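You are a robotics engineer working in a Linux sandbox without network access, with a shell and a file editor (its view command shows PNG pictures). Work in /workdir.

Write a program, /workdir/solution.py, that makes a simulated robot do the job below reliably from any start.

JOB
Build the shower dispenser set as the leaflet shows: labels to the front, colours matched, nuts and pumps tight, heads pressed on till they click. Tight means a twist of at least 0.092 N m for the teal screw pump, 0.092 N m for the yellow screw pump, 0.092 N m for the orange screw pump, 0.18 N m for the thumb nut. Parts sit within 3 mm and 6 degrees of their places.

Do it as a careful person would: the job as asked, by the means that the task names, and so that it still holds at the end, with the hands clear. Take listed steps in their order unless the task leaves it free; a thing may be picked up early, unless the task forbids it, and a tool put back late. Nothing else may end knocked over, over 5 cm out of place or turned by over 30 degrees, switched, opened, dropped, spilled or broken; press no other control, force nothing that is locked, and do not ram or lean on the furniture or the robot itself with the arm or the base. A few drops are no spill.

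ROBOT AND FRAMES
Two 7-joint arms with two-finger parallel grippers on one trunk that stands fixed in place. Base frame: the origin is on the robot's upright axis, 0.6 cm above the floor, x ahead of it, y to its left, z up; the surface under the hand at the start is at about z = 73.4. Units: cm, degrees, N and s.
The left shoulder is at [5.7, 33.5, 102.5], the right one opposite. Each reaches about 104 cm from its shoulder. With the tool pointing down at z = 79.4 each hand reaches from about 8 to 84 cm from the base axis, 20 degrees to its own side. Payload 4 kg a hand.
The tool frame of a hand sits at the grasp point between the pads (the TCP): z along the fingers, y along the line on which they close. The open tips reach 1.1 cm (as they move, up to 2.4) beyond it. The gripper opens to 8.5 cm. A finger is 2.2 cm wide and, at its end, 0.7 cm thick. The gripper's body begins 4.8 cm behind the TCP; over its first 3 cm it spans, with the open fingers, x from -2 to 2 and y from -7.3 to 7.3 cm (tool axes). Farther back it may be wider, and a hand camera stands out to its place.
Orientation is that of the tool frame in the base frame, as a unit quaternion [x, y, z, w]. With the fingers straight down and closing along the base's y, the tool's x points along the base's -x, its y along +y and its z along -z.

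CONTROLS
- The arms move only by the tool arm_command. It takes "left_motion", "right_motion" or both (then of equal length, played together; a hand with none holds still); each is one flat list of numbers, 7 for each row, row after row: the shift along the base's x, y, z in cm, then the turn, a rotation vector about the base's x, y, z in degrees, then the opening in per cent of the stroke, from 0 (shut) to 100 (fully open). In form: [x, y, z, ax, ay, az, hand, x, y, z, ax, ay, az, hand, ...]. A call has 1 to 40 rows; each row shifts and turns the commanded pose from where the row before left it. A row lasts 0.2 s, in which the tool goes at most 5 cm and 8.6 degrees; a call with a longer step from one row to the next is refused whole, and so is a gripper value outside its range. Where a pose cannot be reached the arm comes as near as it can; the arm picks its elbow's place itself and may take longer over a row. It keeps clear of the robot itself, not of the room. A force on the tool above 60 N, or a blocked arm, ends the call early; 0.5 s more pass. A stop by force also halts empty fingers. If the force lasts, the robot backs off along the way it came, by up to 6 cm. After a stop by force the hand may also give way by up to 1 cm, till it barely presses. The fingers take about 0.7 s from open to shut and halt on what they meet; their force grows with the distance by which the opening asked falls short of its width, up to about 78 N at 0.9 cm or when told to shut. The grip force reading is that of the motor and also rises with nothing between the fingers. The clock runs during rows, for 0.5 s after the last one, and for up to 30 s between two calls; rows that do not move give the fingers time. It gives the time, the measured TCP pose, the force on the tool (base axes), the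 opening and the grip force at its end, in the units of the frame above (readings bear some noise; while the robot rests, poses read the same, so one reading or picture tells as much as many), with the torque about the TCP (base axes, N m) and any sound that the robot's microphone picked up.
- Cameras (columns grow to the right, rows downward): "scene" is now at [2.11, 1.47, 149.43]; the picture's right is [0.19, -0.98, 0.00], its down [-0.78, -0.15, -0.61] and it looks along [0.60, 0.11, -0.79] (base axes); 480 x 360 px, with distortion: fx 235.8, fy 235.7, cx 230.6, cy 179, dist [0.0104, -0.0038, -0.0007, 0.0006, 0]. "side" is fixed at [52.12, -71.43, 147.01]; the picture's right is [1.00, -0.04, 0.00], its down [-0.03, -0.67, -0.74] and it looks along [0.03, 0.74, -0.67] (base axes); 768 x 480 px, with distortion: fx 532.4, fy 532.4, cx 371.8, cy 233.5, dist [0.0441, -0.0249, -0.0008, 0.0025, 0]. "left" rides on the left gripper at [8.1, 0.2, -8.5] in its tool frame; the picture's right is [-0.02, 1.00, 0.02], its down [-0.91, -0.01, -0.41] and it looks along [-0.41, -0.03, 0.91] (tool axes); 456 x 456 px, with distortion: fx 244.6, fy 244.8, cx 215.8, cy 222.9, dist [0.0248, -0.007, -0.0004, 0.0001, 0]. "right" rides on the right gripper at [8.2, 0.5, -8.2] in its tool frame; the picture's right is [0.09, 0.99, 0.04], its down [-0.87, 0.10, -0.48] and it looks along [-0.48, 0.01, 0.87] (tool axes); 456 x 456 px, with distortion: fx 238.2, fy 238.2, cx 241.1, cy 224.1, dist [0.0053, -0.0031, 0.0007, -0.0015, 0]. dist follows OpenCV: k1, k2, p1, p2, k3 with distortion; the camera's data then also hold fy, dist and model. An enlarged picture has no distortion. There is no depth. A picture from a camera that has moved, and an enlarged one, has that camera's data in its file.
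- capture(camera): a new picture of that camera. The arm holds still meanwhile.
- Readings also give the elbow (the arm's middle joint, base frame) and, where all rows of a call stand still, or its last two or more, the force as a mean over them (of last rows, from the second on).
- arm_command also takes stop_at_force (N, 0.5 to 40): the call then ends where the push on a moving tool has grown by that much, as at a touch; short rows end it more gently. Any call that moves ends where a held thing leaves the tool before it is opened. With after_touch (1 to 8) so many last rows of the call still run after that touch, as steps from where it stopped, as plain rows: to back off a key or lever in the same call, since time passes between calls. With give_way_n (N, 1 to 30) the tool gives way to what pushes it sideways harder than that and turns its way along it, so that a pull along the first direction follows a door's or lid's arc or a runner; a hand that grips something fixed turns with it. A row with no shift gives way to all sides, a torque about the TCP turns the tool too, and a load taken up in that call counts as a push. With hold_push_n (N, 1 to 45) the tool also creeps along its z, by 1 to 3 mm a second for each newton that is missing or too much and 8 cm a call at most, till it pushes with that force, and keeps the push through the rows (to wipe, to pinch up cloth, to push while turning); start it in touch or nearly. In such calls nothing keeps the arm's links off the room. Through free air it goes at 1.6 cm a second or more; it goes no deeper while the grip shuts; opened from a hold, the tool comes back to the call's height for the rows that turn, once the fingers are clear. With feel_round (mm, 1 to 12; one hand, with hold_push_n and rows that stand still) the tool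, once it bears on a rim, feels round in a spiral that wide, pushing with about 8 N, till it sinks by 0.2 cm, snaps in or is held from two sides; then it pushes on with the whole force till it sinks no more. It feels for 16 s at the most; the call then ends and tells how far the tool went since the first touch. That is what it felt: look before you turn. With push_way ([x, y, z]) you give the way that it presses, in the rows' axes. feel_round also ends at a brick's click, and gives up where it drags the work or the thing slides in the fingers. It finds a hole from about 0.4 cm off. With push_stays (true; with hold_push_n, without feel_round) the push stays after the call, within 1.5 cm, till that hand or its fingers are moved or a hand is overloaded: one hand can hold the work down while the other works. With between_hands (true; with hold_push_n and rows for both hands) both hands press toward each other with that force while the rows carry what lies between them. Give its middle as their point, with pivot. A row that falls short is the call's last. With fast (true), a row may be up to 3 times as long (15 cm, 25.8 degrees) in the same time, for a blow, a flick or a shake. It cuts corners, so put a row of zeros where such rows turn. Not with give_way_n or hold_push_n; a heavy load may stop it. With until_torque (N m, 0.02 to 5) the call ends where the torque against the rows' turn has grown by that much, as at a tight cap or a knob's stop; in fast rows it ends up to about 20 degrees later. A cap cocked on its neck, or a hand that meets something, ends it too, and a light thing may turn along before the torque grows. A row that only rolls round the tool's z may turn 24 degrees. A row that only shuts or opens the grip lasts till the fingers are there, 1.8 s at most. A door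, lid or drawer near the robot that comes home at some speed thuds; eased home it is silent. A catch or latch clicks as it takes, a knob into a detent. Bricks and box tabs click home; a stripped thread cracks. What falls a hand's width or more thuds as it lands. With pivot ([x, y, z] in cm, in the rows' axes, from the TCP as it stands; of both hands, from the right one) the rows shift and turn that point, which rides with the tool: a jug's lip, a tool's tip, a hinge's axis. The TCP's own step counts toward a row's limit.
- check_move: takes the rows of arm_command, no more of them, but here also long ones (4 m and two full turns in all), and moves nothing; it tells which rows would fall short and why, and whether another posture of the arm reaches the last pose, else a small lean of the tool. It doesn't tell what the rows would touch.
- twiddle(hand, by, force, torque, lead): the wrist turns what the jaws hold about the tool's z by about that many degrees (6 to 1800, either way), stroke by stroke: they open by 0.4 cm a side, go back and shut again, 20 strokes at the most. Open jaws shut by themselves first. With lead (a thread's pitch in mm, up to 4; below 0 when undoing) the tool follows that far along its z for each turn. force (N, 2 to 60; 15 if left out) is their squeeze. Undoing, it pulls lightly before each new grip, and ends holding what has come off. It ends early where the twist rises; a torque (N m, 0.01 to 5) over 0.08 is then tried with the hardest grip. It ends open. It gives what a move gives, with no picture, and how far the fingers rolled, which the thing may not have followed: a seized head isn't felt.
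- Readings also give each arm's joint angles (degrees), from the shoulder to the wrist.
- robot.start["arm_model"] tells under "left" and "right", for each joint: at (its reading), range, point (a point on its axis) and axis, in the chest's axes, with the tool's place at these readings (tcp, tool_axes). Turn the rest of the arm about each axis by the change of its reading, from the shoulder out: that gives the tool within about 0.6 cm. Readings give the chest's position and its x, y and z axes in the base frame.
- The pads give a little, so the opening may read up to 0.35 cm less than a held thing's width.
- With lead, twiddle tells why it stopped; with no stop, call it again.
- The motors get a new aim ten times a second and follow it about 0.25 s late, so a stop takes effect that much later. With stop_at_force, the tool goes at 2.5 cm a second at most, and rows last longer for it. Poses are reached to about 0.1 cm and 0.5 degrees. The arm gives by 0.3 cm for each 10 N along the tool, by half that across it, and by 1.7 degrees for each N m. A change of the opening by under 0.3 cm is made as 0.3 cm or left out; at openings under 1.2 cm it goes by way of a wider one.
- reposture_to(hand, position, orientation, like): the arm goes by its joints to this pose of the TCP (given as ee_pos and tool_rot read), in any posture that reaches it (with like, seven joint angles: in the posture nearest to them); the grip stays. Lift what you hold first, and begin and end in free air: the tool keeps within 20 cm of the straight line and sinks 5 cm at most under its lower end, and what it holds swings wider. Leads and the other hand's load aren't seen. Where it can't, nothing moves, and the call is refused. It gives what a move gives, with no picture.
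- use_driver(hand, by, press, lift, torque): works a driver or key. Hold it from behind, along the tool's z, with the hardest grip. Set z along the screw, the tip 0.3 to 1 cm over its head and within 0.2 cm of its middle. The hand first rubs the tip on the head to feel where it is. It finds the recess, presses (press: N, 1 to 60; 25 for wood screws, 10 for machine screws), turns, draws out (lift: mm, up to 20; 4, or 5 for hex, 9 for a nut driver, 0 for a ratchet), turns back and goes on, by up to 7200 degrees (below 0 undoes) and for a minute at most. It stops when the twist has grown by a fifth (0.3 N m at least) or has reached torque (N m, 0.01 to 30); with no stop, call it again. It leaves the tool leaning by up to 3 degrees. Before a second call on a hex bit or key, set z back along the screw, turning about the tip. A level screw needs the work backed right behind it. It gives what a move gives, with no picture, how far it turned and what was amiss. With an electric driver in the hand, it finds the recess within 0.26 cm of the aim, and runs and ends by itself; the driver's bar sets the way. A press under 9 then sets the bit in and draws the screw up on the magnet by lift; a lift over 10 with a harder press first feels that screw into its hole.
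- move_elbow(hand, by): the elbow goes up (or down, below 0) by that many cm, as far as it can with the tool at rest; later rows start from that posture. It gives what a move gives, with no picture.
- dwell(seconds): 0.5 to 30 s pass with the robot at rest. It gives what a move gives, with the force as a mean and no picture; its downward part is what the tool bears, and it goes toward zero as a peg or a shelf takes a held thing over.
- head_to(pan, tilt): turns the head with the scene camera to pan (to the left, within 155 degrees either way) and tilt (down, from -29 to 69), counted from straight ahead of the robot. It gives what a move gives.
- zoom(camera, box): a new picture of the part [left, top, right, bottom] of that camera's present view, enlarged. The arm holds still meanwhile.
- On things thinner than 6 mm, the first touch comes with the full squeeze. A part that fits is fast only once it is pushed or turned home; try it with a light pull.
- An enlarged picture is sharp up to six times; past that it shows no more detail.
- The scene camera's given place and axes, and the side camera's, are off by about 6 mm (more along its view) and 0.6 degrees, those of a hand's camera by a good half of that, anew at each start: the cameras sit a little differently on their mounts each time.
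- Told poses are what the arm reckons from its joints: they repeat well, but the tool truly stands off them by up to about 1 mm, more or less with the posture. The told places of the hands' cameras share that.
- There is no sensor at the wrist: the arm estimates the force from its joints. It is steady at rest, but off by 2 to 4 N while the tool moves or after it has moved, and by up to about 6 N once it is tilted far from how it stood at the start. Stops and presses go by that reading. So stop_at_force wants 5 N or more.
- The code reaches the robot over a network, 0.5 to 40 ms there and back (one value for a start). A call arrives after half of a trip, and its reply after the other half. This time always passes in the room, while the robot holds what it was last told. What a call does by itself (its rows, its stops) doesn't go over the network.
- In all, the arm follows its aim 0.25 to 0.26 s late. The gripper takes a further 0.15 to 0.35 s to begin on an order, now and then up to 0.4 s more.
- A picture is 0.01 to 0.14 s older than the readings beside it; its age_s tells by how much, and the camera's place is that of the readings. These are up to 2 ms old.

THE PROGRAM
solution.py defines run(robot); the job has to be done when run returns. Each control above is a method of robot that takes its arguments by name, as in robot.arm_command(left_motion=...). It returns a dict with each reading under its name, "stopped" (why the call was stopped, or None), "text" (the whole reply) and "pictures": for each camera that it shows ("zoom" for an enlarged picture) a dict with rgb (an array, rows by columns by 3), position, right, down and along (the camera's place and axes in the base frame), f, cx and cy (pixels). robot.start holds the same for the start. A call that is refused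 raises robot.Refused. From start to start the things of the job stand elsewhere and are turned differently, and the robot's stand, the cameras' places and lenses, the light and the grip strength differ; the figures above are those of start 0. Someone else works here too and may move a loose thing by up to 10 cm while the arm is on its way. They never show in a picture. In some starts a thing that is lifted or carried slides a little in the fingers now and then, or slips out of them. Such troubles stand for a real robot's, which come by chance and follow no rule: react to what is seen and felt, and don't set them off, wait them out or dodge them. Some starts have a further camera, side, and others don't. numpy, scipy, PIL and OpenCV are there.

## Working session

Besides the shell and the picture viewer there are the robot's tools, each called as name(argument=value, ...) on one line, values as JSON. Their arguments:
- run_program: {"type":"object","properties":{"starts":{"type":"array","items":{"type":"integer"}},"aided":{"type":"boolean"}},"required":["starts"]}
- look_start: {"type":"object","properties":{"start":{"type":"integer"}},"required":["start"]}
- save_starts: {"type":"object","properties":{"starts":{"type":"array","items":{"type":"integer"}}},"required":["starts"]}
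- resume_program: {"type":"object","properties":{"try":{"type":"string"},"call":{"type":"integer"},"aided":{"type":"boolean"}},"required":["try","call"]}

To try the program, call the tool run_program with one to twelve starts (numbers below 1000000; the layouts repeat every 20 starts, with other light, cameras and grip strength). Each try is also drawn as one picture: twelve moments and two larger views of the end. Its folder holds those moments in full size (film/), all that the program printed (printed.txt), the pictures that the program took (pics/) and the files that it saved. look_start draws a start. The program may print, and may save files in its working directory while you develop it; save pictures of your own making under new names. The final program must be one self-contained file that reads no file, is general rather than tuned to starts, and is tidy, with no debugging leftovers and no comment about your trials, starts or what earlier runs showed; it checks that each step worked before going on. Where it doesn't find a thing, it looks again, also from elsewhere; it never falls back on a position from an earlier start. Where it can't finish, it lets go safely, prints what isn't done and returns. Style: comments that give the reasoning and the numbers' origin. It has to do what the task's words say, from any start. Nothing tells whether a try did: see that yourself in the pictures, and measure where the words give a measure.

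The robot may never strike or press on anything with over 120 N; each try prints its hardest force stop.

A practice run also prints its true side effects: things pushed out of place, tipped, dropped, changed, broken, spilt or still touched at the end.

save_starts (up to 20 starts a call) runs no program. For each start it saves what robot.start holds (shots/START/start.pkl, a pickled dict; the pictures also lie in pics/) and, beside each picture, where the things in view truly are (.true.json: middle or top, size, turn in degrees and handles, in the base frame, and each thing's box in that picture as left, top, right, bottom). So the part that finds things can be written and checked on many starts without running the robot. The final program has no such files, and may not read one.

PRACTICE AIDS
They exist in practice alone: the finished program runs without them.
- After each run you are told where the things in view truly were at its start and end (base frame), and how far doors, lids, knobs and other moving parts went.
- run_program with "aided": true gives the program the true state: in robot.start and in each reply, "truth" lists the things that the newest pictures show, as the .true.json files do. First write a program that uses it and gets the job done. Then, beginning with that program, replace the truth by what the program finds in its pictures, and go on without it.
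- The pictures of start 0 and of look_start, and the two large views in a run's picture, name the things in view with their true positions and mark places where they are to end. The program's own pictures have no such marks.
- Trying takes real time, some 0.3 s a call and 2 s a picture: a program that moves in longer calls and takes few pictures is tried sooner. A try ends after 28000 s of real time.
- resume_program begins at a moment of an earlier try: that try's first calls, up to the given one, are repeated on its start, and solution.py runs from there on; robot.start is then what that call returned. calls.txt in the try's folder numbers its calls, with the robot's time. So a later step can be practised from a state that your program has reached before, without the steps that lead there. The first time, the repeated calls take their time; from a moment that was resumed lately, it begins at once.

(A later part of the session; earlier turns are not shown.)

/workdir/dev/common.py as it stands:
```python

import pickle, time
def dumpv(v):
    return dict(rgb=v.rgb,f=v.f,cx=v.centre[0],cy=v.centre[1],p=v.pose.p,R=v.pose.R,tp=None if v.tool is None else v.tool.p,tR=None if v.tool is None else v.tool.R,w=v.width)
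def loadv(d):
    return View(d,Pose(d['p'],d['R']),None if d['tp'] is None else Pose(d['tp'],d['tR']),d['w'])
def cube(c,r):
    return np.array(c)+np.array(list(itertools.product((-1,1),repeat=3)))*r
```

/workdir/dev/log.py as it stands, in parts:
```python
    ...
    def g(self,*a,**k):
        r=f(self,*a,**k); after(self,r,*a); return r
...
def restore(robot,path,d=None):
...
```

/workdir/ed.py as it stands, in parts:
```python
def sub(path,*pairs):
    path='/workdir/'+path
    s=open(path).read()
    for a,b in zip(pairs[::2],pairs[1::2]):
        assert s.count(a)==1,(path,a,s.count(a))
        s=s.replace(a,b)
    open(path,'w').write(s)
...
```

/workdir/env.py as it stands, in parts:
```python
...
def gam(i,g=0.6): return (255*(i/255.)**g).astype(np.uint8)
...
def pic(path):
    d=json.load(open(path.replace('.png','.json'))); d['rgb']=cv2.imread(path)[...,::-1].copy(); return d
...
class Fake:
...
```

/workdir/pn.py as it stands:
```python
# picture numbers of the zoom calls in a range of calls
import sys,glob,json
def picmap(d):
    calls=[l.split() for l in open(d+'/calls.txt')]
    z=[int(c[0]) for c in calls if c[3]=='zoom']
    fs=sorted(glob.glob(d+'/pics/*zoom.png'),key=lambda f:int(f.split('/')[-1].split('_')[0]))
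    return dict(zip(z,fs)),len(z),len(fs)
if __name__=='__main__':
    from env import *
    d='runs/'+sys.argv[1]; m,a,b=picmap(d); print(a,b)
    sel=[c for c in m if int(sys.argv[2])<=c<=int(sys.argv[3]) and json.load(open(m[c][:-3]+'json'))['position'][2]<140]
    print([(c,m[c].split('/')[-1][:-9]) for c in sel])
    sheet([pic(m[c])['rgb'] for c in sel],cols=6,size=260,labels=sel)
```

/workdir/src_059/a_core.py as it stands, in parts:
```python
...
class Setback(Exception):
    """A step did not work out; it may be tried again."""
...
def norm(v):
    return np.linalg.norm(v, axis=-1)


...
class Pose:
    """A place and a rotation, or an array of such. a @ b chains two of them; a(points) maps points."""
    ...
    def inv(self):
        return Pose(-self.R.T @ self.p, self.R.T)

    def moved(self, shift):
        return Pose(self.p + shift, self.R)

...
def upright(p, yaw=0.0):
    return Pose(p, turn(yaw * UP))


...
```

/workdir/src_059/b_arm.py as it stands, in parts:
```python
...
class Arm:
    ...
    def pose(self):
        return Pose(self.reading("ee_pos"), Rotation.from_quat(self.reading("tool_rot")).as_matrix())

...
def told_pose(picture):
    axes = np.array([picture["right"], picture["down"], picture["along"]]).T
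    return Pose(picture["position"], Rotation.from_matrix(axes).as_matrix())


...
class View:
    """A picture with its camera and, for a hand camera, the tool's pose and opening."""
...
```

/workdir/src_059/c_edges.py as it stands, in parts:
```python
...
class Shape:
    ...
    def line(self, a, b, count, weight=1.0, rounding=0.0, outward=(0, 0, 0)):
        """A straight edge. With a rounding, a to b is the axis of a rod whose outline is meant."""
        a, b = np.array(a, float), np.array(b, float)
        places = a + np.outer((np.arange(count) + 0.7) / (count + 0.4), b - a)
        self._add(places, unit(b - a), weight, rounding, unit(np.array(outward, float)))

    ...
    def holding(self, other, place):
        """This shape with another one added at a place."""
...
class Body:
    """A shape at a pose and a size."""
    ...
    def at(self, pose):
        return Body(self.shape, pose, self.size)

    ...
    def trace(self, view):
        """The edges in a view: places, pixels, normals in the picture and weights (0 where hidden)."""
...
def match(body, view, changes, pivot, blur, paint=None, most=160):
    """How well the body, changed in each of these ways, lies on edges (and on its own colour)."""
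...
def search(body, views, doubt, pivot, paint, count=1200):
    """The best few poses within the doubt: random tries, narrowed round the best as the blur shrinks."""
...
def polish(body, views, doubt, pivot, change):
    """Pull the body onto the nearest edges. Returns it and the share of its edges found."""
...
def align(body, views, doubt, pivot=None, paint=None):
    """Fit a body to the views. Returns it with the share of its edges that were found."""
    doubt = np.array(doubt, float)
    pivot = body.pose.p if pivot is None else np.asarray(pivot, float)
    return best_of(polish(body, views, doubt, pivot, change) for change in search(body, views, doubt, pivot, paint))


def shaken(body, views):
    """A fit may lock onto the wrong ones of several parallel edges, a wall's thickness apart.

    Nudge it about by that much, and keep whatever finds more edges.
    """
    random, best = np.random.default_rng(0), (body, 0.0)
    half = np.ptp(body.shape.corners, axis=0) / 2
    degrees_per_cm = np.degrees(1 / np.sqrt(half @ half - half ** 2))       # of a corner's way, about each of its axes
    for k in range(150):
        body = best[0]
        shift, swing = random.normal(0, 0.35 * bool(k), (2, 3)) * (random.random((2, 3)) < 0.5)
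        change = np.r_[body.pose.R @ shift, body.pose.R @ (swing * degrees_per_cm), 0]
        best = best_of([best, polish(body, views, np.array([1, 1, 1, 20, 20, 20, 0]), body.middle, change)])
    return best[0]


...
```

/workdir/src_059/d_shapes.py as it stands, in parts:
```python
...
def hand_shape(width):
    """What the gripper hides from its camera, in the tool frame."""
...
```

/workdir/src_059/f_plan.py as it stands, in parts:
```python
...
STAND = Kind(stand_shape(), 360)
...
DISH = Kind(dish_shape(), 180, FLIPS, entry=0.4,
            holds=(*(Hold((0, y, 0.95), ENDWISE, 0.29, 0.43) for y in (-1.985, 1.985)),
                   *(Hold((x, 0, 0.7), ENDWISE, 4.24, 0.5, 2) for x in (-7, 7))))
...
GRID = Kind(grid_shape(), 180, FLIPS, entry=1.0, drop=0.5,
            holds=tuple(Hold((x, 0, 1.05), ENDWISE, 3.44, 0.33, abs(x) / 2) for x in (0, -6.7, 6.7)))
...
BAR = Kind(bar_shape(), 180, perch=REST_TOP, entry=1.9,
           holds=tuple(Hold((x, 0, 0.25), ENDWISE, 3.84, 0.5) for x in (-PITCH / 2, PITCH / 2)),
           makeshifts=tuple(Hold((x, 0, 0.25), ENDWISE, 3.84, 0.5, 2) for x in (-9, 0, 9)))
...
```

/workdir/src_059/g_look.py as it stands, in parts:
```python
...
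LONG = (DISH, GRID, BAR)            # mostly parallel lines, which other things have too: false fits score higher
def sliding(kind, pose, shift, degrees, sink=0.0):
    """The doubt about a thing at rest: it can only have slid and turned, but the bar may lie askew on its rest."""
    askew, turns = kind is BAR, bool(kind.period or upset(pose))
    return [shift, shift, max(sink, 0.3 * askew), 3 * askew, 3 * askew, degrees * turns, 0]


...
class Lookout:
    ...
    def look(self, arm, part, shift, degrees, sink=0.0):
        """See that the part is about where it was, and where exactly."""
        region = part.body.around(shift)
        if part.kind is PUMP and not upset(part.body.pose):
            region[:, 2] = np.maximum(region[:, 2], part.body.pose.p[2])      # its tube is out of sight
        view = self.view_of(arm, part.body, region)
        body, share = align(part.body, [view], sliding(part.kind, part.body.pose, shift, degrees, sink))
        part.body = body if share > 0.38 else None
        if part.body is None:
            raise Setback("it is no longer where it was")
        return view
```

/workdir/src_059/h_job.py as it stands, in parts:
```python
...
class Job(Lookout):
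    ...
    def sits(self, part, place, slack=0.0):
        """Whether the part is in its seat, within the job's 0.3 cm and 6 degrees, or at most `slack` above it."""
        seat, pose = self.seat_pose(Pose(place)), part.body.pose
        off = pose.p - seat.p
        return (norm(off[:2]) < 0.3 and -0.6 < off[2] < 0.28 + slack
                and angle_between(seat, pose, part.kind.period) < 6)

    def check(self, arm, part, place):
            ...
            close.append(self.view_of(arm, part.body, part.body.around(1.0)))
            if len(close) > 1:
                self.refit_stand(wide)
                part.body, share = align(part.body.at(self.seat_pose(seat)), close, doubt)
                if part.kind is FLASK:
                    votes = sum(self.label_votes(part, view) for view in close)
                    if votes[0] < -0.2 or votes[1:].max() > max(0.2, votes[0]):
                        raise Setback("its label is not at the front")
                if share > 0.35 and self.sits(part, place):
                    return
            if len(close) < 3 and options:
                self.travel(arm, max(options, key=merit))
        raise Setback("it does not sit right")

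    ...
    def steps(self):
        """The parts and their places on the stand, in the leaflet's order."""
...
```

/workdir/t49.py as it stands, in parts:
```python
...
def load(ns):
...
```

```bash
cd /workdir && sed -n 1,158p src/a_core.py && grep -n "def photo" -A22 src/b_arm.py && cat src/e_find.py | sed -n 85,124p; ls runs | tr '\n' ' '
```

```text
"""Builds the shower dispenser set.

The leaflet's order is: drip dish, grid, three flasks, lock bar, two thumb nuts, three pumps, three heads.
Which colour goes where is read from the leaflet and from the strips on the stand's pockets.

Seeing. The pictures have no depth, so each thing has a model of its edges, which is fitted to them. The
seats leave about 0.1 cm of play, and the cameras' places are only told to 0.3 to 0.6 cm. So the hand cameras
are first calibrated on their own finger pads and on the stand, which also gives the table's height and the
set's size. The head's camera then finds the loose parts.

Building. For each part the robot looks again just before it grips, sees how the part sits in the fingers and
where its seat is, feels it down, and looks from two sides whether it sits right. Nuts and pumps are turned
till their twist is measured to be enough, while the other hand keeps the stand from turning along. Heads are
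pressed till their click is heard: in the grip as far as that holds, and then with the shut fingers on top.

Setbacks. A step that fails raises a Setback. The hands are then cleared, the table is surveyed anew, and the
part is looked for from close by, however it has come to lie; it is set upright again if need be.

Units are cm, degrees, N and N m, and poses are in the base frame, unless something else is said.
"""
import contextlib
import copy
import dataclasses
import functools
import itertools

import cv2
import numpy as np
from scipy import ndimage
from scipy.spatial.distance import cdist
from scipy.spatial.transform import Rotation

UP = np.array([0.0, 0.0, 1.0])
FINGERS_DOWN = np.diag([-1.0, 1.0, -1.0])


class Setback(Exception):
    """A step did not work out; it may be tried again."""


class Slip(Setback):
    """What the hand carried has fallen, from this place."""

    def __init__(self, message, place):
        super().__init__(message)
        self.place = place


# ---------------------------------------------------------------- geometry

def wrap(angle, period=360.0):
    return (angle + period / 2) % period - period / 2


def norm(v):
    return np.linalg.norm(v, axis=-1)


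def unit(v):
    return v / np.maximum(norm(v), 1e-9)[..., None]


def bearing(v):
    """The angle of a vector about the z axis; heading() is the reverse."""
    return np.degrees(np.arctan2(v[..., 1], v[..., 0]))


def heading(angle):
    return np.array([np.cos(np.radians(angle)), np.sin(np.radians(angle)), 0.0])


def turn(vector):
    """Matrix of a rotation vector in degrees."""
    return cv2.Rodrigues(np.radians(np.asarray(vector, float)))[0]


def turn_of(matrix):
    return Rotation.from_matrix(matrix).as_rotvec(degrees=True)


def lean_of(axis):
    """The level rotation vector that takes the upright into this direction."""
    about = np.cross(UP, axis)
    return unit(about) * np.degrees(np.arctan2(norm(about), axis[2]))


class Pose:
    """A place and a rotation, or an array of such. a @ b chains two of them; a(points) maps points."""

    def __init__(self, p=(0, 0, 0), R=None):
        self.p = np.array(p, float)
        self.R = np.eye(3) if R is None else np.array(R, float)

    def __matmul__(self, other):
        return Pose((self.R @ other.p[..., None])[..., 0] + self.p, self.R @ other.R)

    def __getitem__(self, index):
        return Pose(self.p[index], self.R[index])

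    def __call__(self, points):
        return np.asarray(points, float) @ self.R.T + self.p

    def inv(self):
        return Pose(-self.R.T @ self.p, self.R.T)

    def moved(self, shift):
        return Pose(self.p + shift, self.R)

    def raised(self, by):
        return self.moved(np.multiply.outer(by, UP))

    def backed(self, by):
        return self.moved(-by * self.R[:, 2])

    def at_height(self, z):
        return self.raised(z - self.p[2])

    def turned(self, vector, about=None):
        about = self.p if about is None else about
        return Pose(about + turn(vector) @ (self.p - about), turn(vector) @ self.R)

    @property
    def yaw(self):
        return bearing(self.R[:, 0])

    @property
    def tilt(self):
        return np.degrees(np.arccos(np.clip(self.R[..., 2, 2], -1, 1)))


def stacked(poses):
    return Pose([pose.p for pose in poses], [pose.R for pose in poses])


def step_between(a, b):
    """The shift and the turn that lead from one pose to another."""
    return np.r_[b.p - a.p, turn_of(b.R @ a.R.T)]


def angle_between(a, b, period):
    """How far two poses of a thing are turned apart, if it looks the same every `period` degrees (0: round)."""
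    off = a.inv() @ b
    return max(off.tilt, abs(wrap(off.yaw, period)) if period else 0)


def upright(p, yaw=0.0):
    return Pose(p, turn(yaw * UP))


def tool_pose(p, yaw, lean=(0, 0, 0)):
    """Fingers down, the camera trailing behind the heading `yaw`, then leant over."""
    return Pose(p, turn(lean) @ turn(yaw * UP) @ FINGERS_DOWN)


def yaw_and_lean(pose):
    """The reverse of tool_pose()."""
    lean = lean_of(-pose.R[:, 2])
    return bearing(-(turn(-lean) @ pose.R)[:, 0]), lean
236:    def photo(self, points=None):
237-        """A picture of the hand camera, enlarged so that these points fill it."""
238-        size = np.array(self.lens["rgb"].shape[1::-1]) - 1.0
239-        low, high = np.zeros(2), size
240-        if points is not None:
241-            seen = (self.pose @ self.mount).inv()(points)
242-            pixels = seen[:, :2] / np.maximum(seen[:, 2:], 1.0) * self.lens["f"] + [self.lens["cx"], self.lens["cy"]]
243-            low, high = np.clip(pixels.min(0), 0, size), np.clip(pixels.max(0), 0, size)
244-        half = size / 2 * np.clip(((high - low) / size).max(), 1 / 6, 0.98)     # sharp up to six times
245-        picture = enlarge(self.link, self.side, np.clip((low + high) / 2, half, size - half), half)
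246-        told = told_pose(picture)
247-        return View(picture, told @ self.correction, told @ self.told_mount.inv(), self.width)
248-
249-
250-# ---------------------------------------------------------------- pictures
251-
252-def told_pose(picture):
253-    axes = np.array([picture["right"], picture["down"], picture["along"]]).T
254-    return Pose(picture["position"], Rotation.from_matrix(axes).as_matrix())
255-
256-
257-def enlarge(link, camera, middle, half):
258-    """Enlarged pictures have no distortion, so even a whole view is taken as one."""
    `feet` gives the places for a spacing.
    """
    radius = norm((body.corners - body.middle)[:, :2]).max()
    step = np.clip(radius / 10, 0.4, 2.0)
    yaws = np.arange(0, span or 1, np.degrees(1.5 * step / radius))     # each moves its far end by little over a step
    spots = feet(step) + (body.middle[2] - body.foot) * UP
    # Its upper parts may hide its middle, so the paint only has to be near.
    reach = 1 + int(2 * step + (body.corners[:, 2].max() - body.middle[2]) / 2)
    nearby = [cv2.dilate(view.paints[paint], np.ones((9, 9), np.uint8), iterations=reach) for view in views]
    spots = spots[np.any([sample(near, view.project(spots)) > 0.5 for near, view in zip(nearby, views)], 0)]
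    shown = np.array([view.shows(spots) for view in views])
    tiles = np.round(spots[:, :2] / 20) @ [1, 1000]      # within 20 cm a thing looks much the same
    for tile, yaw in itertools.product(np.unique(tiles[shown.any(0)]), yaws):
        chosen = (tiles == tile) & shown.any(0)
        places = spots[chosen]
        pose = body.pose.turned(yaw * UP, body.middle).moved(places.mean(0) - body.middle)
        changes = np.pad(places - places.mean(0), ((0, 0), (0, 4)))
        scores = np.average([match(body.at(pose), view.behind([]), changes, pose.p, 0.6 * step, paint, most=80)
                             for view in views], 0, shown[:, chosen])
        for k in np.argsort(-scores)[:40]:
            yield scores[k], pose.moved(changes[k, :3])


def painted_spots(paint, views, cells, free):
    """The middle of the largest lump of free cells that the views agree to have this paint, if there is one."""
    shown = sum(view.shows(cells) for view in views)
    coloured = sum(painted(view, paint, cells) > 0.4 for view in views)
    lumps, count = ndimage.label((coloured == shown) & (shown > 1) & free)
    return [cells[lumps == 1 + np.bincount(lumps.ravel())[1:].argmax()].mean(0)] if count else []


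def tumbled_guesses(body, lies, paint, views, middle):
    """Scores and poses of the body about this middle: in its usual lies, and turned any way."""
    turns = [turn(yaw * UP) @ turn(lie) for lie in ((0, 0, 0), *lies) for yaw in range(0, 360, 12)]
    changes = np.random.default_rng(0).uniform(-1, 1, (80, 7)) * [1.2, 1.2, 2, 0, 0, 0, 0]
    blur = 0.08 * norm(body.corners - body.middle).max()
    for R in [*turns, *Rotation.random(400, 0).as_matrix()]:
        guess = body.at(Pose(middle - body.at(Pose(R=R)).middle, R))
        scores = np.mean([match(guess, view.behind([]), changes, middle, blur, paint, most=60) for view in views], 0)
        yield scores.max(), guess.pose.moved(changes[scores.argmax(), :3])
002_start0 003_start0 004_start14 006_start0 006_start15 007_start15 008_start0 008_start1 008_start2 008_start3 008_start4 008_start5 008_start6 008_start7 008_start8 008_start9 009_start14 010_start14 011_start14 012_start14 013_start14 014_start14 015_start14 016_start0 016_start14 016_start17 016_start3 017_start1 017_start2 017_start6 017_start8 018_start1 018_start2 018_start23 018_start29 018_start32 018_start35 019_start1 019_start2 019_start32 020_start32 021_start1 021_start2 021_start32 021_start6 022_start6 023_start43 023_start48 024_start100 024_start104 024_start105 024_start107 024_start110 024_start113 024_start117 024_start118 025_start6 026_start113 027_start105 028_start105 028_start113 029_start124 029_start127 029_start130 029_start133 029_start137 029_start138 030_start137 031_start140 031_start144 031_start147 031_start156 031_start157 031_start158 032_start137 032_start140 032_start156 032_start164 032_start167 032_start178 033_start161 033_start165 033_start172 033_start178 034_start161 035_start172 036_start200 036_start201 036_start202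 036_start203 036_start204 036_start205 036_start206 036_start207 036_start208 036_start209 036_start210 036_start211 037_start210 037_start211 038_start210 038_start211 039_start207 040_start207 041_start207 042_start207 043_start207 044_start207 044_start210 044_start211 044_start212 044_start213 044_start214 044_start215 044_start216 044_start217 044_start218 044_start219 044_start220 045_start207 046_start216 047_start207 048_start221 048_start222 048_start223 048_start224 048_start225 048_start226 048_start227 048_start228 048_start229 048_start230 048_start231 048_start232 049_start228 049_start232 050_start233 050_start234 050_start235 050_start236 050_start237 050_start238 050_start239 050_start240 050_start248 050_start250 050_start251 050_start252 051_start237 051_start239 051_start252 052_start239 053_start239 054_start239 055_start237 056_start239 057_start237 058_start237 059_start241 059_start242 059_start243 059_start244 059_start245 059_start246 059_start247 059_start249 059_start257 059_start259 059_start260 059_start272 060_start253 060_start254 060_start255 060_start256 060_start258 060_start268 060_start270 060_start271 061_start268 062_start268 
```

```bash
cd /workdir && sed -n 250,316p src/b_arm.py && sed -n 1,84p src/e_find.py && head -60 runs/044_start212/log.txt | cut -c1-220; nproc
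```

```text
# ---------------------------------------------------------------- pictures

def told_pose(picture):
    axes = np.array([picture["right"], picture["down"], picture["along"]]).T
    return Pose(picture["position"], Rotation.from_matrix(axes).as_matrix())


def enlarge(link, camera, middle, half):
    """Enlarged pictures have no distortion, so even a whole view is taken as one."""
    box = [float(x) for x in (*(middle - half), *(middle + half))]
    return link.call("zoom", camera=camera, box=box)["pictures"]["zoom"]


class View:
    """A picture with its camera and, for a hand camera, the tool's pose and opening."""

    def __init__(self, picture, pose, tool=None, width=None):
        self.rgb, self.f = picture["rgb"], picture["f"]
        self.centre = np.array([picture["cx"], picture["cy"]])
        self.pose, self.tool, self.width = pose, tool, width
        self.screens = []       # bodies that may hide what is looked for
        self.edges = Edges(self.rgb)
        self.paints = None

    def behind(self, screens):
        view = copy.copy(self)
        view.screens = screens
        return view

    def within(self, frame):
        """The same picture with this frame as its world."""
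        view = self.behind([body.at(frame.inv() @ body.pose) for body in self.screens])
        view.pose, view.tool = frame.inv() @ self.pose, frame.inv() @ self.tool
        return view

    def project(self, points):
        seen = (points - self.pose.p) @ self.pose.R
        return seen[..., :2] / np.maximum(seen[..., 2:], 0.5) * self.f + self.centre

    def on_level(self, pixels, z):
        """Where the rays through these pixels meet the height z."""
        flat = (np.asarray(pixels, float) - self.centre) / self.f
        rays = np.concatenate([flat, np.ones_like(flat[..., :1])], -1) @ self.pose.R.T
        return self.pose.p + rays * ((z - self.pose.p[2]) / np.minimum(rays[..., 2:], -0.05))

    def shows(self, points, swell=0.05):
        """Which points lie in the picture and behind no screen."""
        pixels = self.project(points)
        shown = ((pixels > 3) & (pixels < np.array(self.rgb.shape[1::-1]) - 4)).all(-1)
        for screen in self.screens:
            shown[shown] = ~screen.hides(points[shown], self.pose.p, swell)
        return shown


def mosaic(views):
    """Join enlarged pictures taken from one place into one, fading them into each other."""
    f = min(view.f for view in views)
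    corners = np.vstack([(np.array([[0, 0], view.rgb.shape[1::-1]]) - view.centre) * f / view.f for view in views])
    centre, size = -corners.min(0), tuple(np.ptp(corners, axis=0).astype(int))
    total = 0
    for view in views:
        rows, columns = (np.minimum(np.arange(n), np.arange(n)[::-1]) + 1e-4 for n in view.rgb.shape[:2])
        weighted = np.dstack([view.rgb, np.ones(view.rgb.shape[:2])]) * np.outer(rows, columns)[..., None]
        warp = np.column_stack([np.eye(2) * f / view.f, centre - view.centre * f / view.f])
        total += cv2.warpAffine(np.float32(weighted), warp, size, borderMode=cv2.BORDER_REPLICATE)
    rgb = np.round(total[..., :3] / total[..., 3:]).astype(np.uint8)
    return View({"rgb": rgb, "f": f, "cx": centre[0], "cy": centre[1]}, views[0].pose)


# ---------------------------------------------------------------- finding things

TABLE_RGB = np.array([0.76, 0.72, 0.61])        # the table's beige in white light
# Lowest and highest hue, saturation and value, once the picture is scaled to give the table that colour.
# The ranges take in both lit and shaded faces; where they overlap, the shapes tell the things apart.
PAINTS = {
    "teal": ((140, 0.24, 0.2), (215, 2, 2)),
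    "yellow": ((44, 0.36, 0.35), (85, 2, 2)),
    "orange": ((5, 0.47, 0.4), (42, 2, 2)),
    "brass": ((25, 0.4, 0.25), (60, 2, 2)),
    "wood": ((28, 0.29, 0.45), (56, 0.57, 2)),
    "purple": ((235, 0.15, 0.1), (335, 2, 2)),
    "black": ((-99, -1, 0.08), (999, 0.3, 0.46)),
    "grey": ((-99, -1, 0.5), (999, 0.15, 2)),
    "white": ((-99, -1, 0.68), (999, 0.14, 2)),
}
PAINT_BLEND = (12, 0.06, 0.12)      # the widths over which a paint fades out at those limits


class Paints:
    """The colours in a picture. Every camera has its own cast, so they are judged against that of the bare table."""

    def __init__(self, rgb, table_rgb):
        self.rgb, self.gain = rgb, np.float32(TABLE_RGB / np.maximum(table_rgb, 1))

    @functools.lru_cache(1)
    def hsv(self):
        return cv2.cvtColor(cv2.GaussianBlur(self.rgb * self.gain, (0, 0), 1.0), cv2.COLOR_RGB2HSV)

    @functools.lru_cache(3)
    def __getitem__(self, paint):
        """A map of how much each pixel looks like the paint (0 to 1)."""
        likeness = 1
        for channel, low, high, blend in zip(np.moveaxis(self.hsv(), 2, 0), *PAINTS[paint], PAINT_BLEND):
            likeness *= np.clip(np.minimum(channel - low, high - channel) / blend + 0.5, 0, 1)
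        return likeness

    def tint(self, pixels):
        """The median colour at these pixels, as a vector: its direction is the hue, its length the saturation."""
        columns, rows = pixels.astype(int).T
        return np.median([saturation * heading(hue) for hue, saturation, _ in self.hsv()[rows, columns]], 0)


def median_colour(views, points):
    return np.median(np.vstack([sample(view.rgb, view.project(points))[view.shows(points)] for view in views]), 0)


def painted(view, paint, points):
    """How much the view shows the paint at each of these points; 0 where it doesn't show the point."""
    return sample(view.paints[paint], view.project(points)) * view.shows(points)


def scored(body, views, paint):
    """The body and its score: the share of its edges found, less if it lacks its paint or is mostly hidden."""
    weights = [(body.trace(view)[3], body.shape.outline(body.local(view.pose.p))[2]) for view in views]
    seen, whole = np.sum(weights, 2).T
    shares = np.array([polish(body, [view], np.zeros(7), body.pose.p, np.zeros(7))[1] for view in views])
    # A false fit may lie on other things' edges in some views, but not in all: the harmonic mean heeds the worst.
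    share = 1 / np.average(1 / (shares + 0.02), weights=seen * (shares > 0) + 1e-6) - 0.02
    colour = max(painted(view, paint, body(body.shape.core)).mean() for view in views)
    return body, share * np.sqrt(colour) * min(1, 1.6 * seen.sum() / max(whole.sum(), 1))


def rated(body, views, doubt, paint):
    """The body fitted to the views, and its score."""
    return scored(align(body, views, doubt, paint=paint)[0], views, paint)


def likeliest(guesses, count, period):
    """The best few of these pairs of score and pose, none of them close to a better one."""
    poses = []
    for score, pose in sorted(guesses, key=lambda guess: -guess[0]):
        if len(poses) == count or score < 0.3:
            break
        if all(norm(pose.p - other.p) > 3 or angle_between(pose, other, period) > 25 for other in poses):
            poses.append(pose)
    return poses


def level_guesses(body, span, paint, views, feet):
    """Scores and poses of the body, turned by up to `span` and set on these places, wherever its paint shows.

   fit001 calibrate q=0.87 d [ 0.09 -0.19 -0.74  0.12 -0.18  0.23] at [ 0.09 -0.19 -0.74] yaw 0.2 size 1.000 0.2s
   fit002 calibrate q=0.87 d [-0.25 -0.42 -0.01  0.34 -0.18 -0.11] at [-0.25 -0.42 -0.01] yaw -0.1 size 1.000 0.2s
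   fit003 measure_stand q=0.52 d [-0.85  0.2   0.34  0.    0.    0.04] at [61.72  7.48 74.34] yaw -93.2 size 0.973 1.8s
adjust z 74.64 size 0.9628 [array([-0.03, -0.46, -0.16]), array([ 0.02, -0.23,  0.08])]
carton(0) 0.34; carton(1) 0.43; teal flask(0) 0.62; yellow flask(0) 0.56; orange flask(0) 0.51; rack(0) 0.67; teal pump(0) 0.69; yellow pump(0) 0.60; orange pump(0) 0.58; bamboo grid(0) 0.73; drip dish(0) 0.67; lock bar(
== saved ready call 40 t 72.2
plan drip dish left cost 0.0 w 0.3 lean 0  to [58.93  7.65 75.58] yaw -93 tilt 0
   fit005 look q=0.71 d [-0.02 -0.03  0.    0.    0.    0.01] at [43.79  5.51 74.61] yaw 57.5 size 0.963 0.2s
   fit006 look q=0.88 d [-0.01  0.05  0.    0.    0.   -0.06] at [43.78  5.57 74.61] yaw 57.4 size 0.963 0.1s
   route [(45, 4, 4), (45, 4, 7), (56, 7, 7), (56, 7, 5)]
   fit007 see_load q=0.77 d [-0.01  0.07  0.02  0.3   0.26 -0.01] at [-0.05 -1.89 -1.43] yaw 179.9 size 0.963 0.1s
   fit008 <genexpr> q=0.81 d [ 0.01  0.02  0.06  0.16 -0.55  0.21] at [-0.03 -1.87 -1.37] yaw -179.9 size 0.963 0.1s
   fit009 <genexpr> q=0.77 d [ 0.01  0.02  0.05  0.16 -0.44  0.19] at [-0.04 -1.87 -1.38] yaw -179.9 size 0.963 0.2s
   fit010 see_stand q=0.53 d [-0.08  0.06  0.    0.    0.    0.  ] at [61.64  7.56 74.64] yaw -93.2 size 0.963 0.1s
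   fit011 see_stand q=0.53 d [-0.09  0.07  0.    0.    0.    0.09] at [61.63  7.56 74.64] yaw -93.1 size 0.963 0.3s
   #61 t=132 arm_command {'stop_at_force': 6} l [56.9, 7.81, 78.75] F [0.2, -0.8, 1.8] M [0.1, 0.24, -0.08] w 0.29 76.1 stopped in row 7 (left hand): force
   fit012 see_load q=0.78 d [-0.   -0.    0.01 -0.01  0.02 -0.01] at [-0.04 -1.9  -1.41] yaw 179.9 size 0.963 0.1s
   fit013 <genexpr> q=0.79 d [-0.07  0.02  0.06  0.   -0.64  0.26] at [-0.11 -1.87 -1.35] yaw -179.8 size 0.963 0.1s
   fit014 <genexpr> q=0.80 d [-0.07  0.03  0.06  0.01 -0.69  0.28] at [-0.11 -1.87 -1.35] yaw -179.8 size 0.963 0.2s
   lower True [-0.01 -0.02  0.25 -0.05 -0.23 -0.27] [-1.3  0.6  2.7]
   fit015 refit_stand q=0.61 d [ 0.03 -0.04  0.    0.    0.   -0.04] at [61.67  7.52 74.64] yaw -93.2 size 0.963 0.3s
   fit016 check q=0.75 d [-0.13  0.   -0.05  0.14  0.65  0.2 ] at [58.75  7.68 75.53] yaw -93.0 size 0.963 0.2s
check drip dish True [ 0.   -0.13 -0.05] yaw 0 tilt 1
== saved drip_dish call 85 t 153.7
plan bamboo grid left cost 0.5 w 3.3 lean 0  to [58.88  7.68 75.94] yaw 87 tilt 0
   fit017 look q=0.62 d [-0.09 -0.03  0.    0.    0.    0.07] at [ 38.29 -17.52  74.62] yaw 97.0 size 0.963 0.1s
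   fit018 look q=0.52 d [ 0.   -0.06  0.    0.    0.   -0.  ] at [ 38.29 -17.58  74.62] yaw 96.9 size 0.963 0.1s
   route [(38, -17, 5), (38, -17, 7), (58, 7, 7), (58, 7, 6)]
   fit019 see_load q=0.58 d [ 0.01 -0.    0.03  0.02 -0.18 -0.01] at [ 0.03 -0.01 -1.55] yaw 0.0 size 0.963 0.1s
   fit020 <genexpr> q=0.59 d [-0.    0.    0.01 -0.01  0.04  0.01] at [ 0.03 -0.01 -1.55] yaw 0.1 size 0.963 0.1s
   fit021 <genexpr> q=0.57 d [-0.27  0.01  0.05  0.03 -0.76  0.11] at [-0.24 -0.   -1.5 ] yaw 0.2 size 0.963 0.2s
   fit022 see_stand q=0.46 d [-0.02  0.01  0.    0.    0.    0.  ] at [61.66  7.53 74.64] yaw -93.2 size 0.963 0.2s
   fit023 see_stand q=0.53 d [-0.05 -0.01  0.    0.    0.    0.38] at [61.62  7.51 74.64] yaw -92.9 size 0.963 0.2s
   lower True [-0.   -0.    0.11 -0.23 -0.04 -0.17] [ 1.7 -0.4  0.6]
   fit024 refit_stand q=0.61 d [ 0.02 -0.    0.    0.    0.   -0.24] at [61.64  7.51 74.64] yaw -93.1 size 0.963 0.3s
   fit025 check q=0.76 d [-0.14  0.02  0.02  0.29 -0.28  0.2 ] at [58.71  7.68 75.97] yaw 87.1 size 0.963 0.2s
check bamboo grid True [-0.01 -0.14  0.02] yaw -180 tilt 0
== saved bamboo_grid call 110 t 184.8
   fit026 look q=0.69 d [-0.09  0.17  0.    0.    0.    5.53] at [56.26 48.39 74.64] yaw 69.1 size 0.963 0.1s
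   votes [-0.34 -0.   -0.   -0.64] [0.34, -0.0, -0.0, 0.64]
   fit027 look q=0.71 d [ 0.08 -0.04  0.    0.    0.   -0.98] at [56.35 48.35 74.64] yaw 68.1 size 0.963 0.1s
   votes [-0.    0.43 -0.57 -0.  ] [-0.0, 0.43, 0.57, -0.0]
plan teal flask left cost 0.0 w 4.2 lean 0  to [64.66 13.32 75.58] yaw -93 tilt 0
   fit028 look q=0.69 d [-0.06  0.04  0.    0.    0.   -1.13] at [56.29 48.39 74.64] yaw 157.0 size 0.963 0.2s
   fit029 look q=0.71 d [-0.    0.02  0.    0.    0.    0.1 ] at [56.29 48.41 74.64] yaw 157.1 size 0.963 0.1s
   route [(56, 48, 11), (56, 48, 12), (54, 13, 12), (64, 13, 12)]
   fit030 see_load q=0.77 d [ 0.03  0.04 -0.02 -0.03 -0.13  0.36] at [ 0.02 -0.03 -6.57] yaw 0.4 size 0.963 0.1s
   fit031 <genexpr> q=0.76 d [ 0.    0.   -0.    0.    0.    0.04] at [ 0.03 -0.03 -6.57] yaw 0.5 size 0.963 0.1s
   fit032 <genexpr> q=0.76 d [ 0.    0.   -0.    0.01  0.    0.05] at [ 0.03 -0.03 -6.57] yaw 0.5 size 0.963 0.1s
   fit033 see_stand q=0.47 d [0.05 0.06 0.   0.   0.   0.  ] at [61.69  7.57 74.64] yaw -93.1 size 0.963 0.2s
   fit034 see_stand q=0.54 d [-0.1   0.1   0.    0.    0.   -0.85] at [61.54  7.61 74.64] yaw -94.0 size 0.963 0.5s
   lower True [ 0.04  0.   -0.01 -0.21  0.13  0.09] [ 0.1 -1.2  0.7]
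   fit035 refit_stand q=0.46 d [ 0.15 -0.09  0.    0.    0.    0.73] at [61.69  7.53 74.64] yaw -93.2 size 0.963 0.3s
   fit036 check q=0.58 d [ 0.01  0.04  0.04  0.16 -0.11 -1.45] at [64.73 13.37 75.62] yaw -94.7 size 0.963 0.2s
   votes [-0.  -0.  -0.  -0.3] [-0.0, -0.0, -0.0, 0.3]
   votes [ 0.4  0.  -0.  -0. ] [0.4, 0.0, -0.0, -0.0]
check teal flask True [-0.04  0.01  0.04] yaw -1 tilt 0
== saved teal_flask call 141 t 239.0
   fit037 look q=0.79 d [ 0.04  0.18  0.    0.    0.   -1.1 ] at [67.75 29.6  74.64] yaw 4.8 size 0.963 0.1s
   votes [ 0.6 -0.  -0.  -0.4] [0.6, -0.0, -0.0, 0.4]
2
```

```bash
cd /workdir && cat > t54.py <<'EOF'
# collect look views of the long parts from dev runs
from env import *
import re
from pn import picmap
def thumb(i): 
    t=cv2.resize(i.astype(np.float32).mean(2),(24,24),interpolation=cv2.INTER_AREA).ravel(); t-=t.mean(); return t/norm(t)
out=[]
for d in sorted(glob.glob('runs/03[1236]_*')+glob.glob('runs/044_*')+glob.glob('runs/049_*')+glob.glob('runs/051_*')):
    if not os.path.exists(d+'/state_ready.pkl') or not os.path.exists(d+'/log.txt'): continue
    m,a,b=picmap(d)
    if a!=b: print(d,'skip',a,b); continue
    st=pickle.load(open(d+'/state_ready.pkl','rb'))
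    name=None; call=0; n=0; fallen=False
    for l in open(d+'/log.txt'):
        if g:=re.match(r'== saved (\S+) call (\d+)',l):
            call=int(g[2]); name=None; fallen=g[1].startswith('sb'); state_name=g[1]
        elif g:=re.search(r'plan (drip dish|bamboo grid|lock bar) (left|right)',l): name,side=g[1],g[2]; n=0
        elif name and not fallen and (g:=re.match(r'\s+fit(\d+) look q=(\S+) .* at \[(.*)\] yaw (\S+) size (\S+)',l)):
            t=thumb(cv2.imread(f'{d}/fit{g[1]}.jpg'))
            c=[k for k in m if call<k<call+14]
            k=max(c,key=lambda k:thumb(gam(cv2.imread(m[k]),0.75))@t)
            out.append(dict(run=d,name=name,side=side,n=n,q=float(g[2]),p=np.array(g[3].split(),float),yaw=float(g[4]),size=float(g[5]),pic=m[k],state=state_name)); n+=1
pickle.dump(out,open('looks.pkl','wb')); print(len(out), sorted({o['run'][5:] for o in out}))
EOF
python t54.py
```

```text
194 ['031_start140', '031_start144', '031_start147', '031_start156', '031_start157', '031_start158', '032_start137', '032_start140', '032_start156', '032_start164', '032_start167', '032_start178', '033_start161', '033_start165', '033_start172', '033_start178', '044_start207', '044_start210', '044_start211', '044_start212', '044_start213', '044_start214', '044_start215', '044_start216', '044_start217', '044_start218', '044_start219', '044_start220', '049_start228', '049_start232', '051_start237', '051_start239', '051_start252']
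```

```bash
cd /workdir && cat > t55.py <<'EOF'
from env import *
L=pickle.load(open('looks.pkl','rb'))
K={'drip dish':DISH,'bamboo grid':GRID,'lock bar':BAR}
def end_shares(body,views):
    r=[]
    for s in (-1,1):
        sh=copy.copy(body.shape); S=sh.samples
        sh.samples=S[(abs(S[:,3])<0.5)&(s*S[:,0]>0.85*S[:,0].max())]
        b=Body(sh,body.pose,body.size)
        r+= [polish(b,views,np.zeros(7),body.pose.p,np.zeros(7))[1], sum(b.trace(v)[3].sum() for v in views)]
    sh=copy.copy(body.shape); S=sh.samples
    sh.samples=S[(abs(S[:,3])<0.5)&(abs(S[:,0])>0.85*S[:,0].max())]
    return r+[polish(Body(sh,body.pose,body.size),views,np.zeros(7),body.pose.p,np.zeros(7))[1]]
def load(o):
    st=pickle.load(open(f"{o['run']}/state_{o['state']}.pkl",'rb')); a=st['arms'][o['side']=='right']
    p=pic(o['pic']); told=told_pose(p)
    v=View(p,told@Pose(a[0],a[1]),told@Pose(a[2],a[3]).inv(),8.5); v.screens=[Body(hand_shape(8.5),v.tool)]
    return v,Body(K[o['name']].shape,upright(o['p'],o['yaw']),o['size'])
if __name__=='__main__':
  res=[]
  for o in L[int(sys.argv[1])::2]:
    v,b=load(o); kind=K[o['name']]
    b,q=align(b,[v],sliding(kind,b.pose,0.2,1))
    e=end_shares(b,[v]); F=[]
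    for sft in (-9,-6.2,-4,-3,3,4,6.2,9):
        f,fq=align(b.at(b.pose.moved(sft*b.pose.R[:,0])),[v],sliding(kind,b.pose,*((2,12),(0.5,3))[o['n']]))
        if norm(f.pose.p-b.pose.p)>0.3: F.append([sft,norm(f.pose.p-b.pose.p),fq]+end_shares(f,[v]))
    res.append((o,q,e,F))
  pickle.dump(res,open(f'ends{sys.argv[1]}.pkl','wb'))
EOF
(python t55.py 0 & python t55.py 1; wait); python - <<'EOF'
import pickle,numpy as np
np.set_printoptions(precision=2,suppress=True,linewidth=200)
R=pickle.load(open('/workdir/ends0.pkl','rb'))+pickle.load(open('/workdir/ends1.pkl','rb'))
for name in ('drip dish','bamboo grid','lock bar'):
  for n in (0,1):
    r=[x for x in R if x[0]['name']==name and x[0]['n']==n]
    print(name,n,len(r))
    print('  true q   ',np.sort([x[1] for x in r])[:10], 'log', np.sort([x[0]['q'] for x in r])[:4])
    print('  true ends',np.sort([x[2][4] for x in r])[:14])
    print('  true minend',np.sort([min(x[2][0],x[2][2]) for x in r])[:14],'minw',np.sort([min(x[2][1],x[2][3]) for x in r])[:5])
    F=np.array([f for x in r for f in x[3]])
    print('  false n',len(F),'accepted',(F[:,2]>0.38).sum(),'q top',np.sort(F[:,2])[-6:])
    A=F[F[:,2]>0.38]
    print('  false ends',np.sort(A[:,7])[-14:])
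EOF
```

```text
drip dish 0 33
  true q    [0.64 0.65 0.66 0.66 0.67 0.7  0.71 0.71 0.72 0.72] log [0.63 0.65 0.66 0.67]
  true ends [0.58 0.63 0.64 0.68 0.69 0.7  0.7  0.71 0.71 0.75 0.76 0.78 0.78 0.79]
  true minend [0.37 0.43 0.5  0.51 0.52 0.52 0.56 0.66 0.67 0.67 0.68 0.69 0.7  0.72] minw [32. 32. 32. 32. 32.]
  false n 247 accepted 247 q top [0.7  0.71 0.72 0.72 0.75 0.75]
  false ends [0.5  0.5  0.51 0.51 0.51 0.51 0.51 0.51 0.51 0.52 0.52 0.52 0.54 0.56]
drip dish 1 33
  true q    [0.37 0.6  0.63 0.63 0.65 0.66 0.66 0.67 0.7  0.73] log [0.37 0.63 0.63 0.63]
  true ends [0.02 0.46 0.47 0.49 0.51 0.54 0.54 0.57 0.57 0.58 0.6  0.65 0.66 0.68]
  true minend [0.01 0.1  0.19 0.29 0.37 0.37 0.4  0.45 0.5  0.51 0.53 0.55 0.56 0.57] minw [23. 31. 32. 32. 32.]
  false n 264 accepted 260 q top [0.72 0.73 0.73 0.73 0.74 0.76]
  false ends [0.09 0.1  0.11 0.11 0.12 0.12 0.17 0.18 0.19 0.23 0.23 0.25 0.27 0.31]
bamboo grid 0 32
  true q    [0.54 0.57 0.58 0.58 0.59 0.59 0.6  0.6  0.6  0.61] log [0.55 0.57 0.58 0.58]
  true ends [0.27 0.29 0.31 0.32 0.33 0.33 0.33 0.33 0.33 0.35 0.35 0.35 0.35 0.38]
  true minend [0.05 0.07 0.09 0.1  0.1  0.1  0.12 0.14 0.16 0.16 0.17 0.19 0.19 0.2 ] minw [36. 36. 36. 36. 36.]
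  false n 245 accepted 244 q top [0.55 0.55 0.56 0.56 0.57 0.57]
  false ends [0.13 0.13 0.13 0.14 0.14 0.14 0.14 0.15 0.15 0.15 0.16 0.16 0.16 0.17]
bamboo grid 1 32
  true q    [0.2  0.26 0.41 0.44 0.46 0.47 0.49 0.49 0.5  0.51] log [0.2  0.25 0.41 0.44]
  true ends [0.01 0.09 0.28 0.28 0.29 0.3  0.3  0.3  0.31 0.32 0.33 0.34 0.35 0.35]
  true minend [0.01 0.01 0.03 0.05 0.05 0.07 0.12 0.14 0.16 0.18 0.19 0.19 0.19 0.21] minw [19. 36. 36. 36. 36.]
  false n 256 accepted 207 q top [0.53 0.53 0.53 0.54 0.56 0.56]
  false ends [0.05 0.05 0.05 0.06 0.08 0.09 0.09 0.09 0.1  0.1  0.1  0.1  0.11 0.32]
lock bar 0 32
  true q    [0.83 0.84 0.84 0.87 0.87 0.87 0.87 0.87 0.88 0.89] log [0.82 0.82 0.82 0.86]
  true ends [0.77 0.8  0.8  0.81 0.83 0.84 0.84 0.84 0.85 0.85 0.86 0.86 0.86 0.87]
  true minend [0.   0.   0.   0.   0.   0.   0.   0.65 0.68 0.69 0.69 0.72 0.77 0.81] minw [0. 0. 0. 0. 0.]
  false n 195 accepted 195 q top [0.78 0.78 0.79 0.8  0.8  0.8 ]
  false ends [0.15 0.15 0.15 0.15 0.16 0.16 0.16 0.16 0.16 0.16 0.18 0.18 0.18 0.24]
lock bar 1 32
  true q    [0.78 0.78 0.79 0.79 0.81 0.83 0.84 0.85 0.86 0.86] log [0.78 0.78 0.79 0.79]
  true ends [0.49 0.53 0.6  0.6  0.63 0.66 0.67 0.72 0.72 0.73 0.74 0.76 0.78 0.79]
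  true minend [0. 0. 0. 0. 0. 0. 0. 0. 0. 0. 0. 0. 0. 0.] minw [0. 0. 0. 0. 0.]
  false n 256 accepted 239 q top [0.77 0.77 0.78 0.78 0.78 0.79]
  false ends [0.2  0.23 0.23 0.27 0.27 0.27 0.28 0.28 0.29 0.29 0.29 0.3  0.3  0.31]
```

```bash
cd /workdir && cat > t56.py <<'EOF'
from t55 import *
def slip(body,views,blur):
    shifts=np.arange(-11,11.01,0.05)
    changes=np.pad(np.outer(shifts,body.pose.R[:,0]),((0,0),(0,4)))
    sc=sum(match(body,v,changes,body.pose.p,blur,most=999) for v in views)
    near=abs(shifts)<0.26
    return shifts[sc.argmax()], sc[near].max()-sc[~near].max()
if __name__=='__main__':
  res=[]
  for o in L[int(sys.argv[1])::2]:
    v,b=load(o); kind=K[o['name']]
    b,q=align(b,[v],sliding(kind,b.pose,0.2,1))
    e=[slip(b,[v],bl) for bl in (0.05,0.1)]; F=[]
    for sft in (-9,-6.2,-3,-1.5,1,3,4,9):
        f,fq=align(b.at(b.pose.moved(sft*b.pose.R[:,0])),[v],sliding(kind,b.pose,*((2,12),(0.5,3))[o['n']]))
        if norm(f.pose.p-b.pose.p)>0.3: F.append([sft,norm(f.pose.p-b.pose.p),fq]+[x for bl in (0.05,0.1) for x in slip(f,[v],bl)])
    res.append((o,q,e,F))
  pickle.dump(res,open(f'ends{sys.argv[1]}.pkl','wb'))
EOF
(python t56.py 0 & python t56.py 1; wait); python - <<'EOF'
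import pickle,numpy as np
np.set_printoptions(precision=3,suppress=True,linewidth=200)
R=pickle.load(open('/workdir/ends0.pkl','rb'))+pickle.load(open('/workdir/ends1.pkl','rb'))
for name in ('drip dish','bamboo grid','lock bar'):
  for n in (0,1):
    r=[x for x in R if x[0]['name']==name and x[0]['n']==n and x[0]['q']>0.38]
    print(name,n,len(r))
    E=np.array([x[2] for x in r])
    F=np.array([f for x in r for f in x[3]]); A=F[F[:,2]>0.38]
    for k in (0,1):
      print('  true off',np.sort(abs(E[:,k,0]))[-3:],'margin',np.sort(E[:,k,1])[:5],' false passed',(A[:,4+2*k]>0).sum(),'of',len(A),A[A[:,4+2*k]>0][:,1][:12])
EOF
```

```text
drip dish 0 33
  true off [0. 0. 0.] margin [0.075 0.076 0.076 0.077 0.077]  false passed 0 of 181 []
  true off [0. 0. 0.] margin [0.052 0.055 0.058 0.058 0.059]  false passed 0 of 181 []
drip dish 1 32
  true off [0.  0.1 0.2] margin [0.069 0.077 0.085 0.1   0.101]  false passed 0 of 255 []
  true off [0.1  0.15 0.2 ] margin [0.041 0.059 0.062 0.066 0.066]  false passed 0 of 255 []
bamboo grid 0 32
  true off [0. 0. 0.] margin [0.054 0.072 0.073 0.077 0.085]  false passed 0 of 180 []
  true off [0.   0.   0.05] margin [0.058 0.061 0.061 0.063 0.063]  false passed 0 of 180 []
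bamboo grid 1 30
  true off [0.   0.05 0.15] margin [0.1   0.101 0.103 0.111 0.117]  false passed 0 of 199 []
  true off [0.05 0.05 0.15] margin [0.067 0.077 0.078 0.082 0.085]  false passed 0 of 199 []
lock bar 0 32
  true off [0. 0. 0.] margin [0.312 0.322 0.323 0.327 0.331]  false passed 0 of 131 []
  true off [0. 0. 0.] margin [0.311 0.318 0.321 0.323 0.324]  false passed 0 of 131 []
lock bar 1 32
  true off [0. 0. 0.] margin [0.259 0.264 0.305 0.316 0.324]  false passed 4 of 207 [6.49  6.486 6.217 6.484]
  true off [0. 0. 0.] margin [0.252 0.256 0.257 0.26  0.266]  false passed 4 of 207 [6.49  6.486 6.217 6.484]
```

```bash
cd /workdir && cat runs/0{48,50,59,60}_*/printed.txt | sed 's/^[^:]*: //' | sort | uniq -c | sort -rn; grep -l "squarely\|met something" runs/0{36,48,50,59,60}_*/printed.txt | while read f; do echo $f; cat $f; done
```

```text
     41 The set is built.
     24 it does not sit right
     13 it slipped out of the fingers
     12 it is no longer where it was
     10 it has not clicked
      8 it is nowhere to be seen
      2 there is no room to set it down
      1 yellow head, orange head
      1 the yellow head could not be fitted
      1 the right arm fell short of its aim
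      1 the orange head could not be fitted
      1 the bamboo grid could not be fitted
      1 orange head
      1 bamboo grid, teal flask, yellow flask, orange flask, lock bar, first thumb nut, second thumb nut, teal pump, yellow pump, orange pump, teal head, yellow head, orange head
      1 a finger met something on the way down
runs/050_start252/printed.txt
teal head: it has not clicked
teal head: it has not clicked
teal head: a finger met something on the way down
teal head: it has not clicked
teal head: it has not clicked
yellow head: it does not sit right
yellow head: it does not sit right
yellow head: it does not sit right
yellow head: it does not sit right
yellow head: it does not sit right
yellow head: it does not sit right
yellow head: it does not sit right
yellow head: it does not sit right
yellow head: it does not sit right
yellow head: it does not sit right
yellow head: it does not sit right
yellow head: it does not sit right
Giving up: the yellow head could not be fitted
Not fitted: yellow head, orange head
```

```bash
cd /workdir && cat > e1.py <<'EOF'
from ed import *
sub('src/c_edges.py','''def shaken(body, views):
''','''def misplaced(body, views):
    """Whether a long thing fits better somewhere else along its length: its long edges fit anywhere on that line."""
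    shifts = np.arange(-11, 11, 0.05)       # it may have been moved by 10 cm
    changes = np.pad(np.outer(shifts, body.pose.R[:, 0]), ((0, 0), (0, 4)))
    scores = sum(match(body, view, changes, body.pose.p, 0.05, most=len(body.shape.samples)) for view in views)
    return abs(shifts[scores.argmax()]) > 0.4


def shaken(body, views):
''')
sub('src/g_look.py','''        part.body = body if share > 0.38 else None
        if part.body is None:
            raise Setback("it is no longer where it was")
        return view''','''        if share <= 0.38 or (part.kind in LONG and misplaced(body, [view])):
            part.body = None
            raise Setback("it is no longer where it was")
        part.body = body
        return view''')
sub('src/h_job.py','''                if share > 0.35 and self.sits(part, place):
''','''                if share > 0.35 and self.sits(part, place) and not (part.kind in LONG and misplaced(part.body, close)):
''')
EOF
PYTHONPATH=. python e1.py; rm e1.py
cat > t57.py <<'EOF'
from t56 import *
import re
from pn import picmap
rows={}
for d in sorted(glob.glob('runs/03[123]_*')+glob.glob('runs/044_*')+glob.glob('runs/049_*')+glob.glob('runs/051_*')):
    m,_,_=picmap(d); lines=open(d+'/log.txt').read().split('\n')
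    for i,l in enumerate(lines):
        if g:=re.match(r'== saved (drip_dish|bamboo_grid|lock_bar) call (\d+)',l):
            name=g[1].replace('_',' '); call=int(g[2])
            f=re.match(r'\s+fit(\d+) check q=(\S+) .* at \[(.*)\] yaw (\S+) size (\S+)',lines[i-2])
            if not f: print(d,'?'); continue
            job=restore(Fake(),f'{d}/state_{g[1]}.pkl'); sh=STAND.shape
            for nm,pl in job.steps():
                if nm==name: break
                sh=sh.holding(job.things[nm].kind.shape,np.array(pl))
            stand=Body(sh,job.bench.stand.pose,job.bench.stand.size)
            ks=[k for k in m if k<=call][-3::2]; vs=[]
            for k in ks:
                p=pic(m[k]); told=told_pose(p)
                side=[x for x in open(d+'/calls.txt') if x.split()[0]==str(k)][0]
                a=job.arms['right' in side]
                v=View(p,told@a.correction,told@a.told_mount.inv(),8.5); v.screens=[Body(hand_shape(8.5),v.tool),stand]; vs.append(v)
            b,q=align(Body(K[name].shape,upright(np.array(f[3].split(),float),float(f[4])),float(f[5])),vs,[.1,.1,.1,1,1,1,0])
            rows.setdefault(name,[]).append([float(f[2]),q,*slip(b,vs,0.05),misplaced(b,vs),misplaced(b.at(b.pose.moved(1.0*b.pose.R[:,0])),vs)])
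for n,r in rows.items():
    r=np.array(r); print(n,len(r),'qdiff',abs(r[:,0]-r[:,1]).max(),'off',np.sort(abs(r[:,2]))[-4:],'margin',np.sort(r[:,3])[:5],r[:,4].sum(),r[:,5].sum())
EOF
grep zoom runs/044_start212/calls.txt | sed -n 30,31p; python t57.py
```

```text
82 150.5 s zoom
84 153.7 s zoom
drip dish 32 qdiff 0.422596066490302 off [0.  0.  0.  0.3] margin [-0.071  0.01   0.061  0.126  0.135] 0.0 32.0
bamboo grid 31 qdiff 0.39500582510222104 off [0.   0.   0.05 0.7 ] margin [-0.046  0.014  0.045  0.056  0.129] 1.0 31.0
lock bar 32 qdiff 0.43709325532289495 off [0. 0. 0. 0.] margin [0.036 0.296 0.371 0.374 0.434] 0.0 32.0
```

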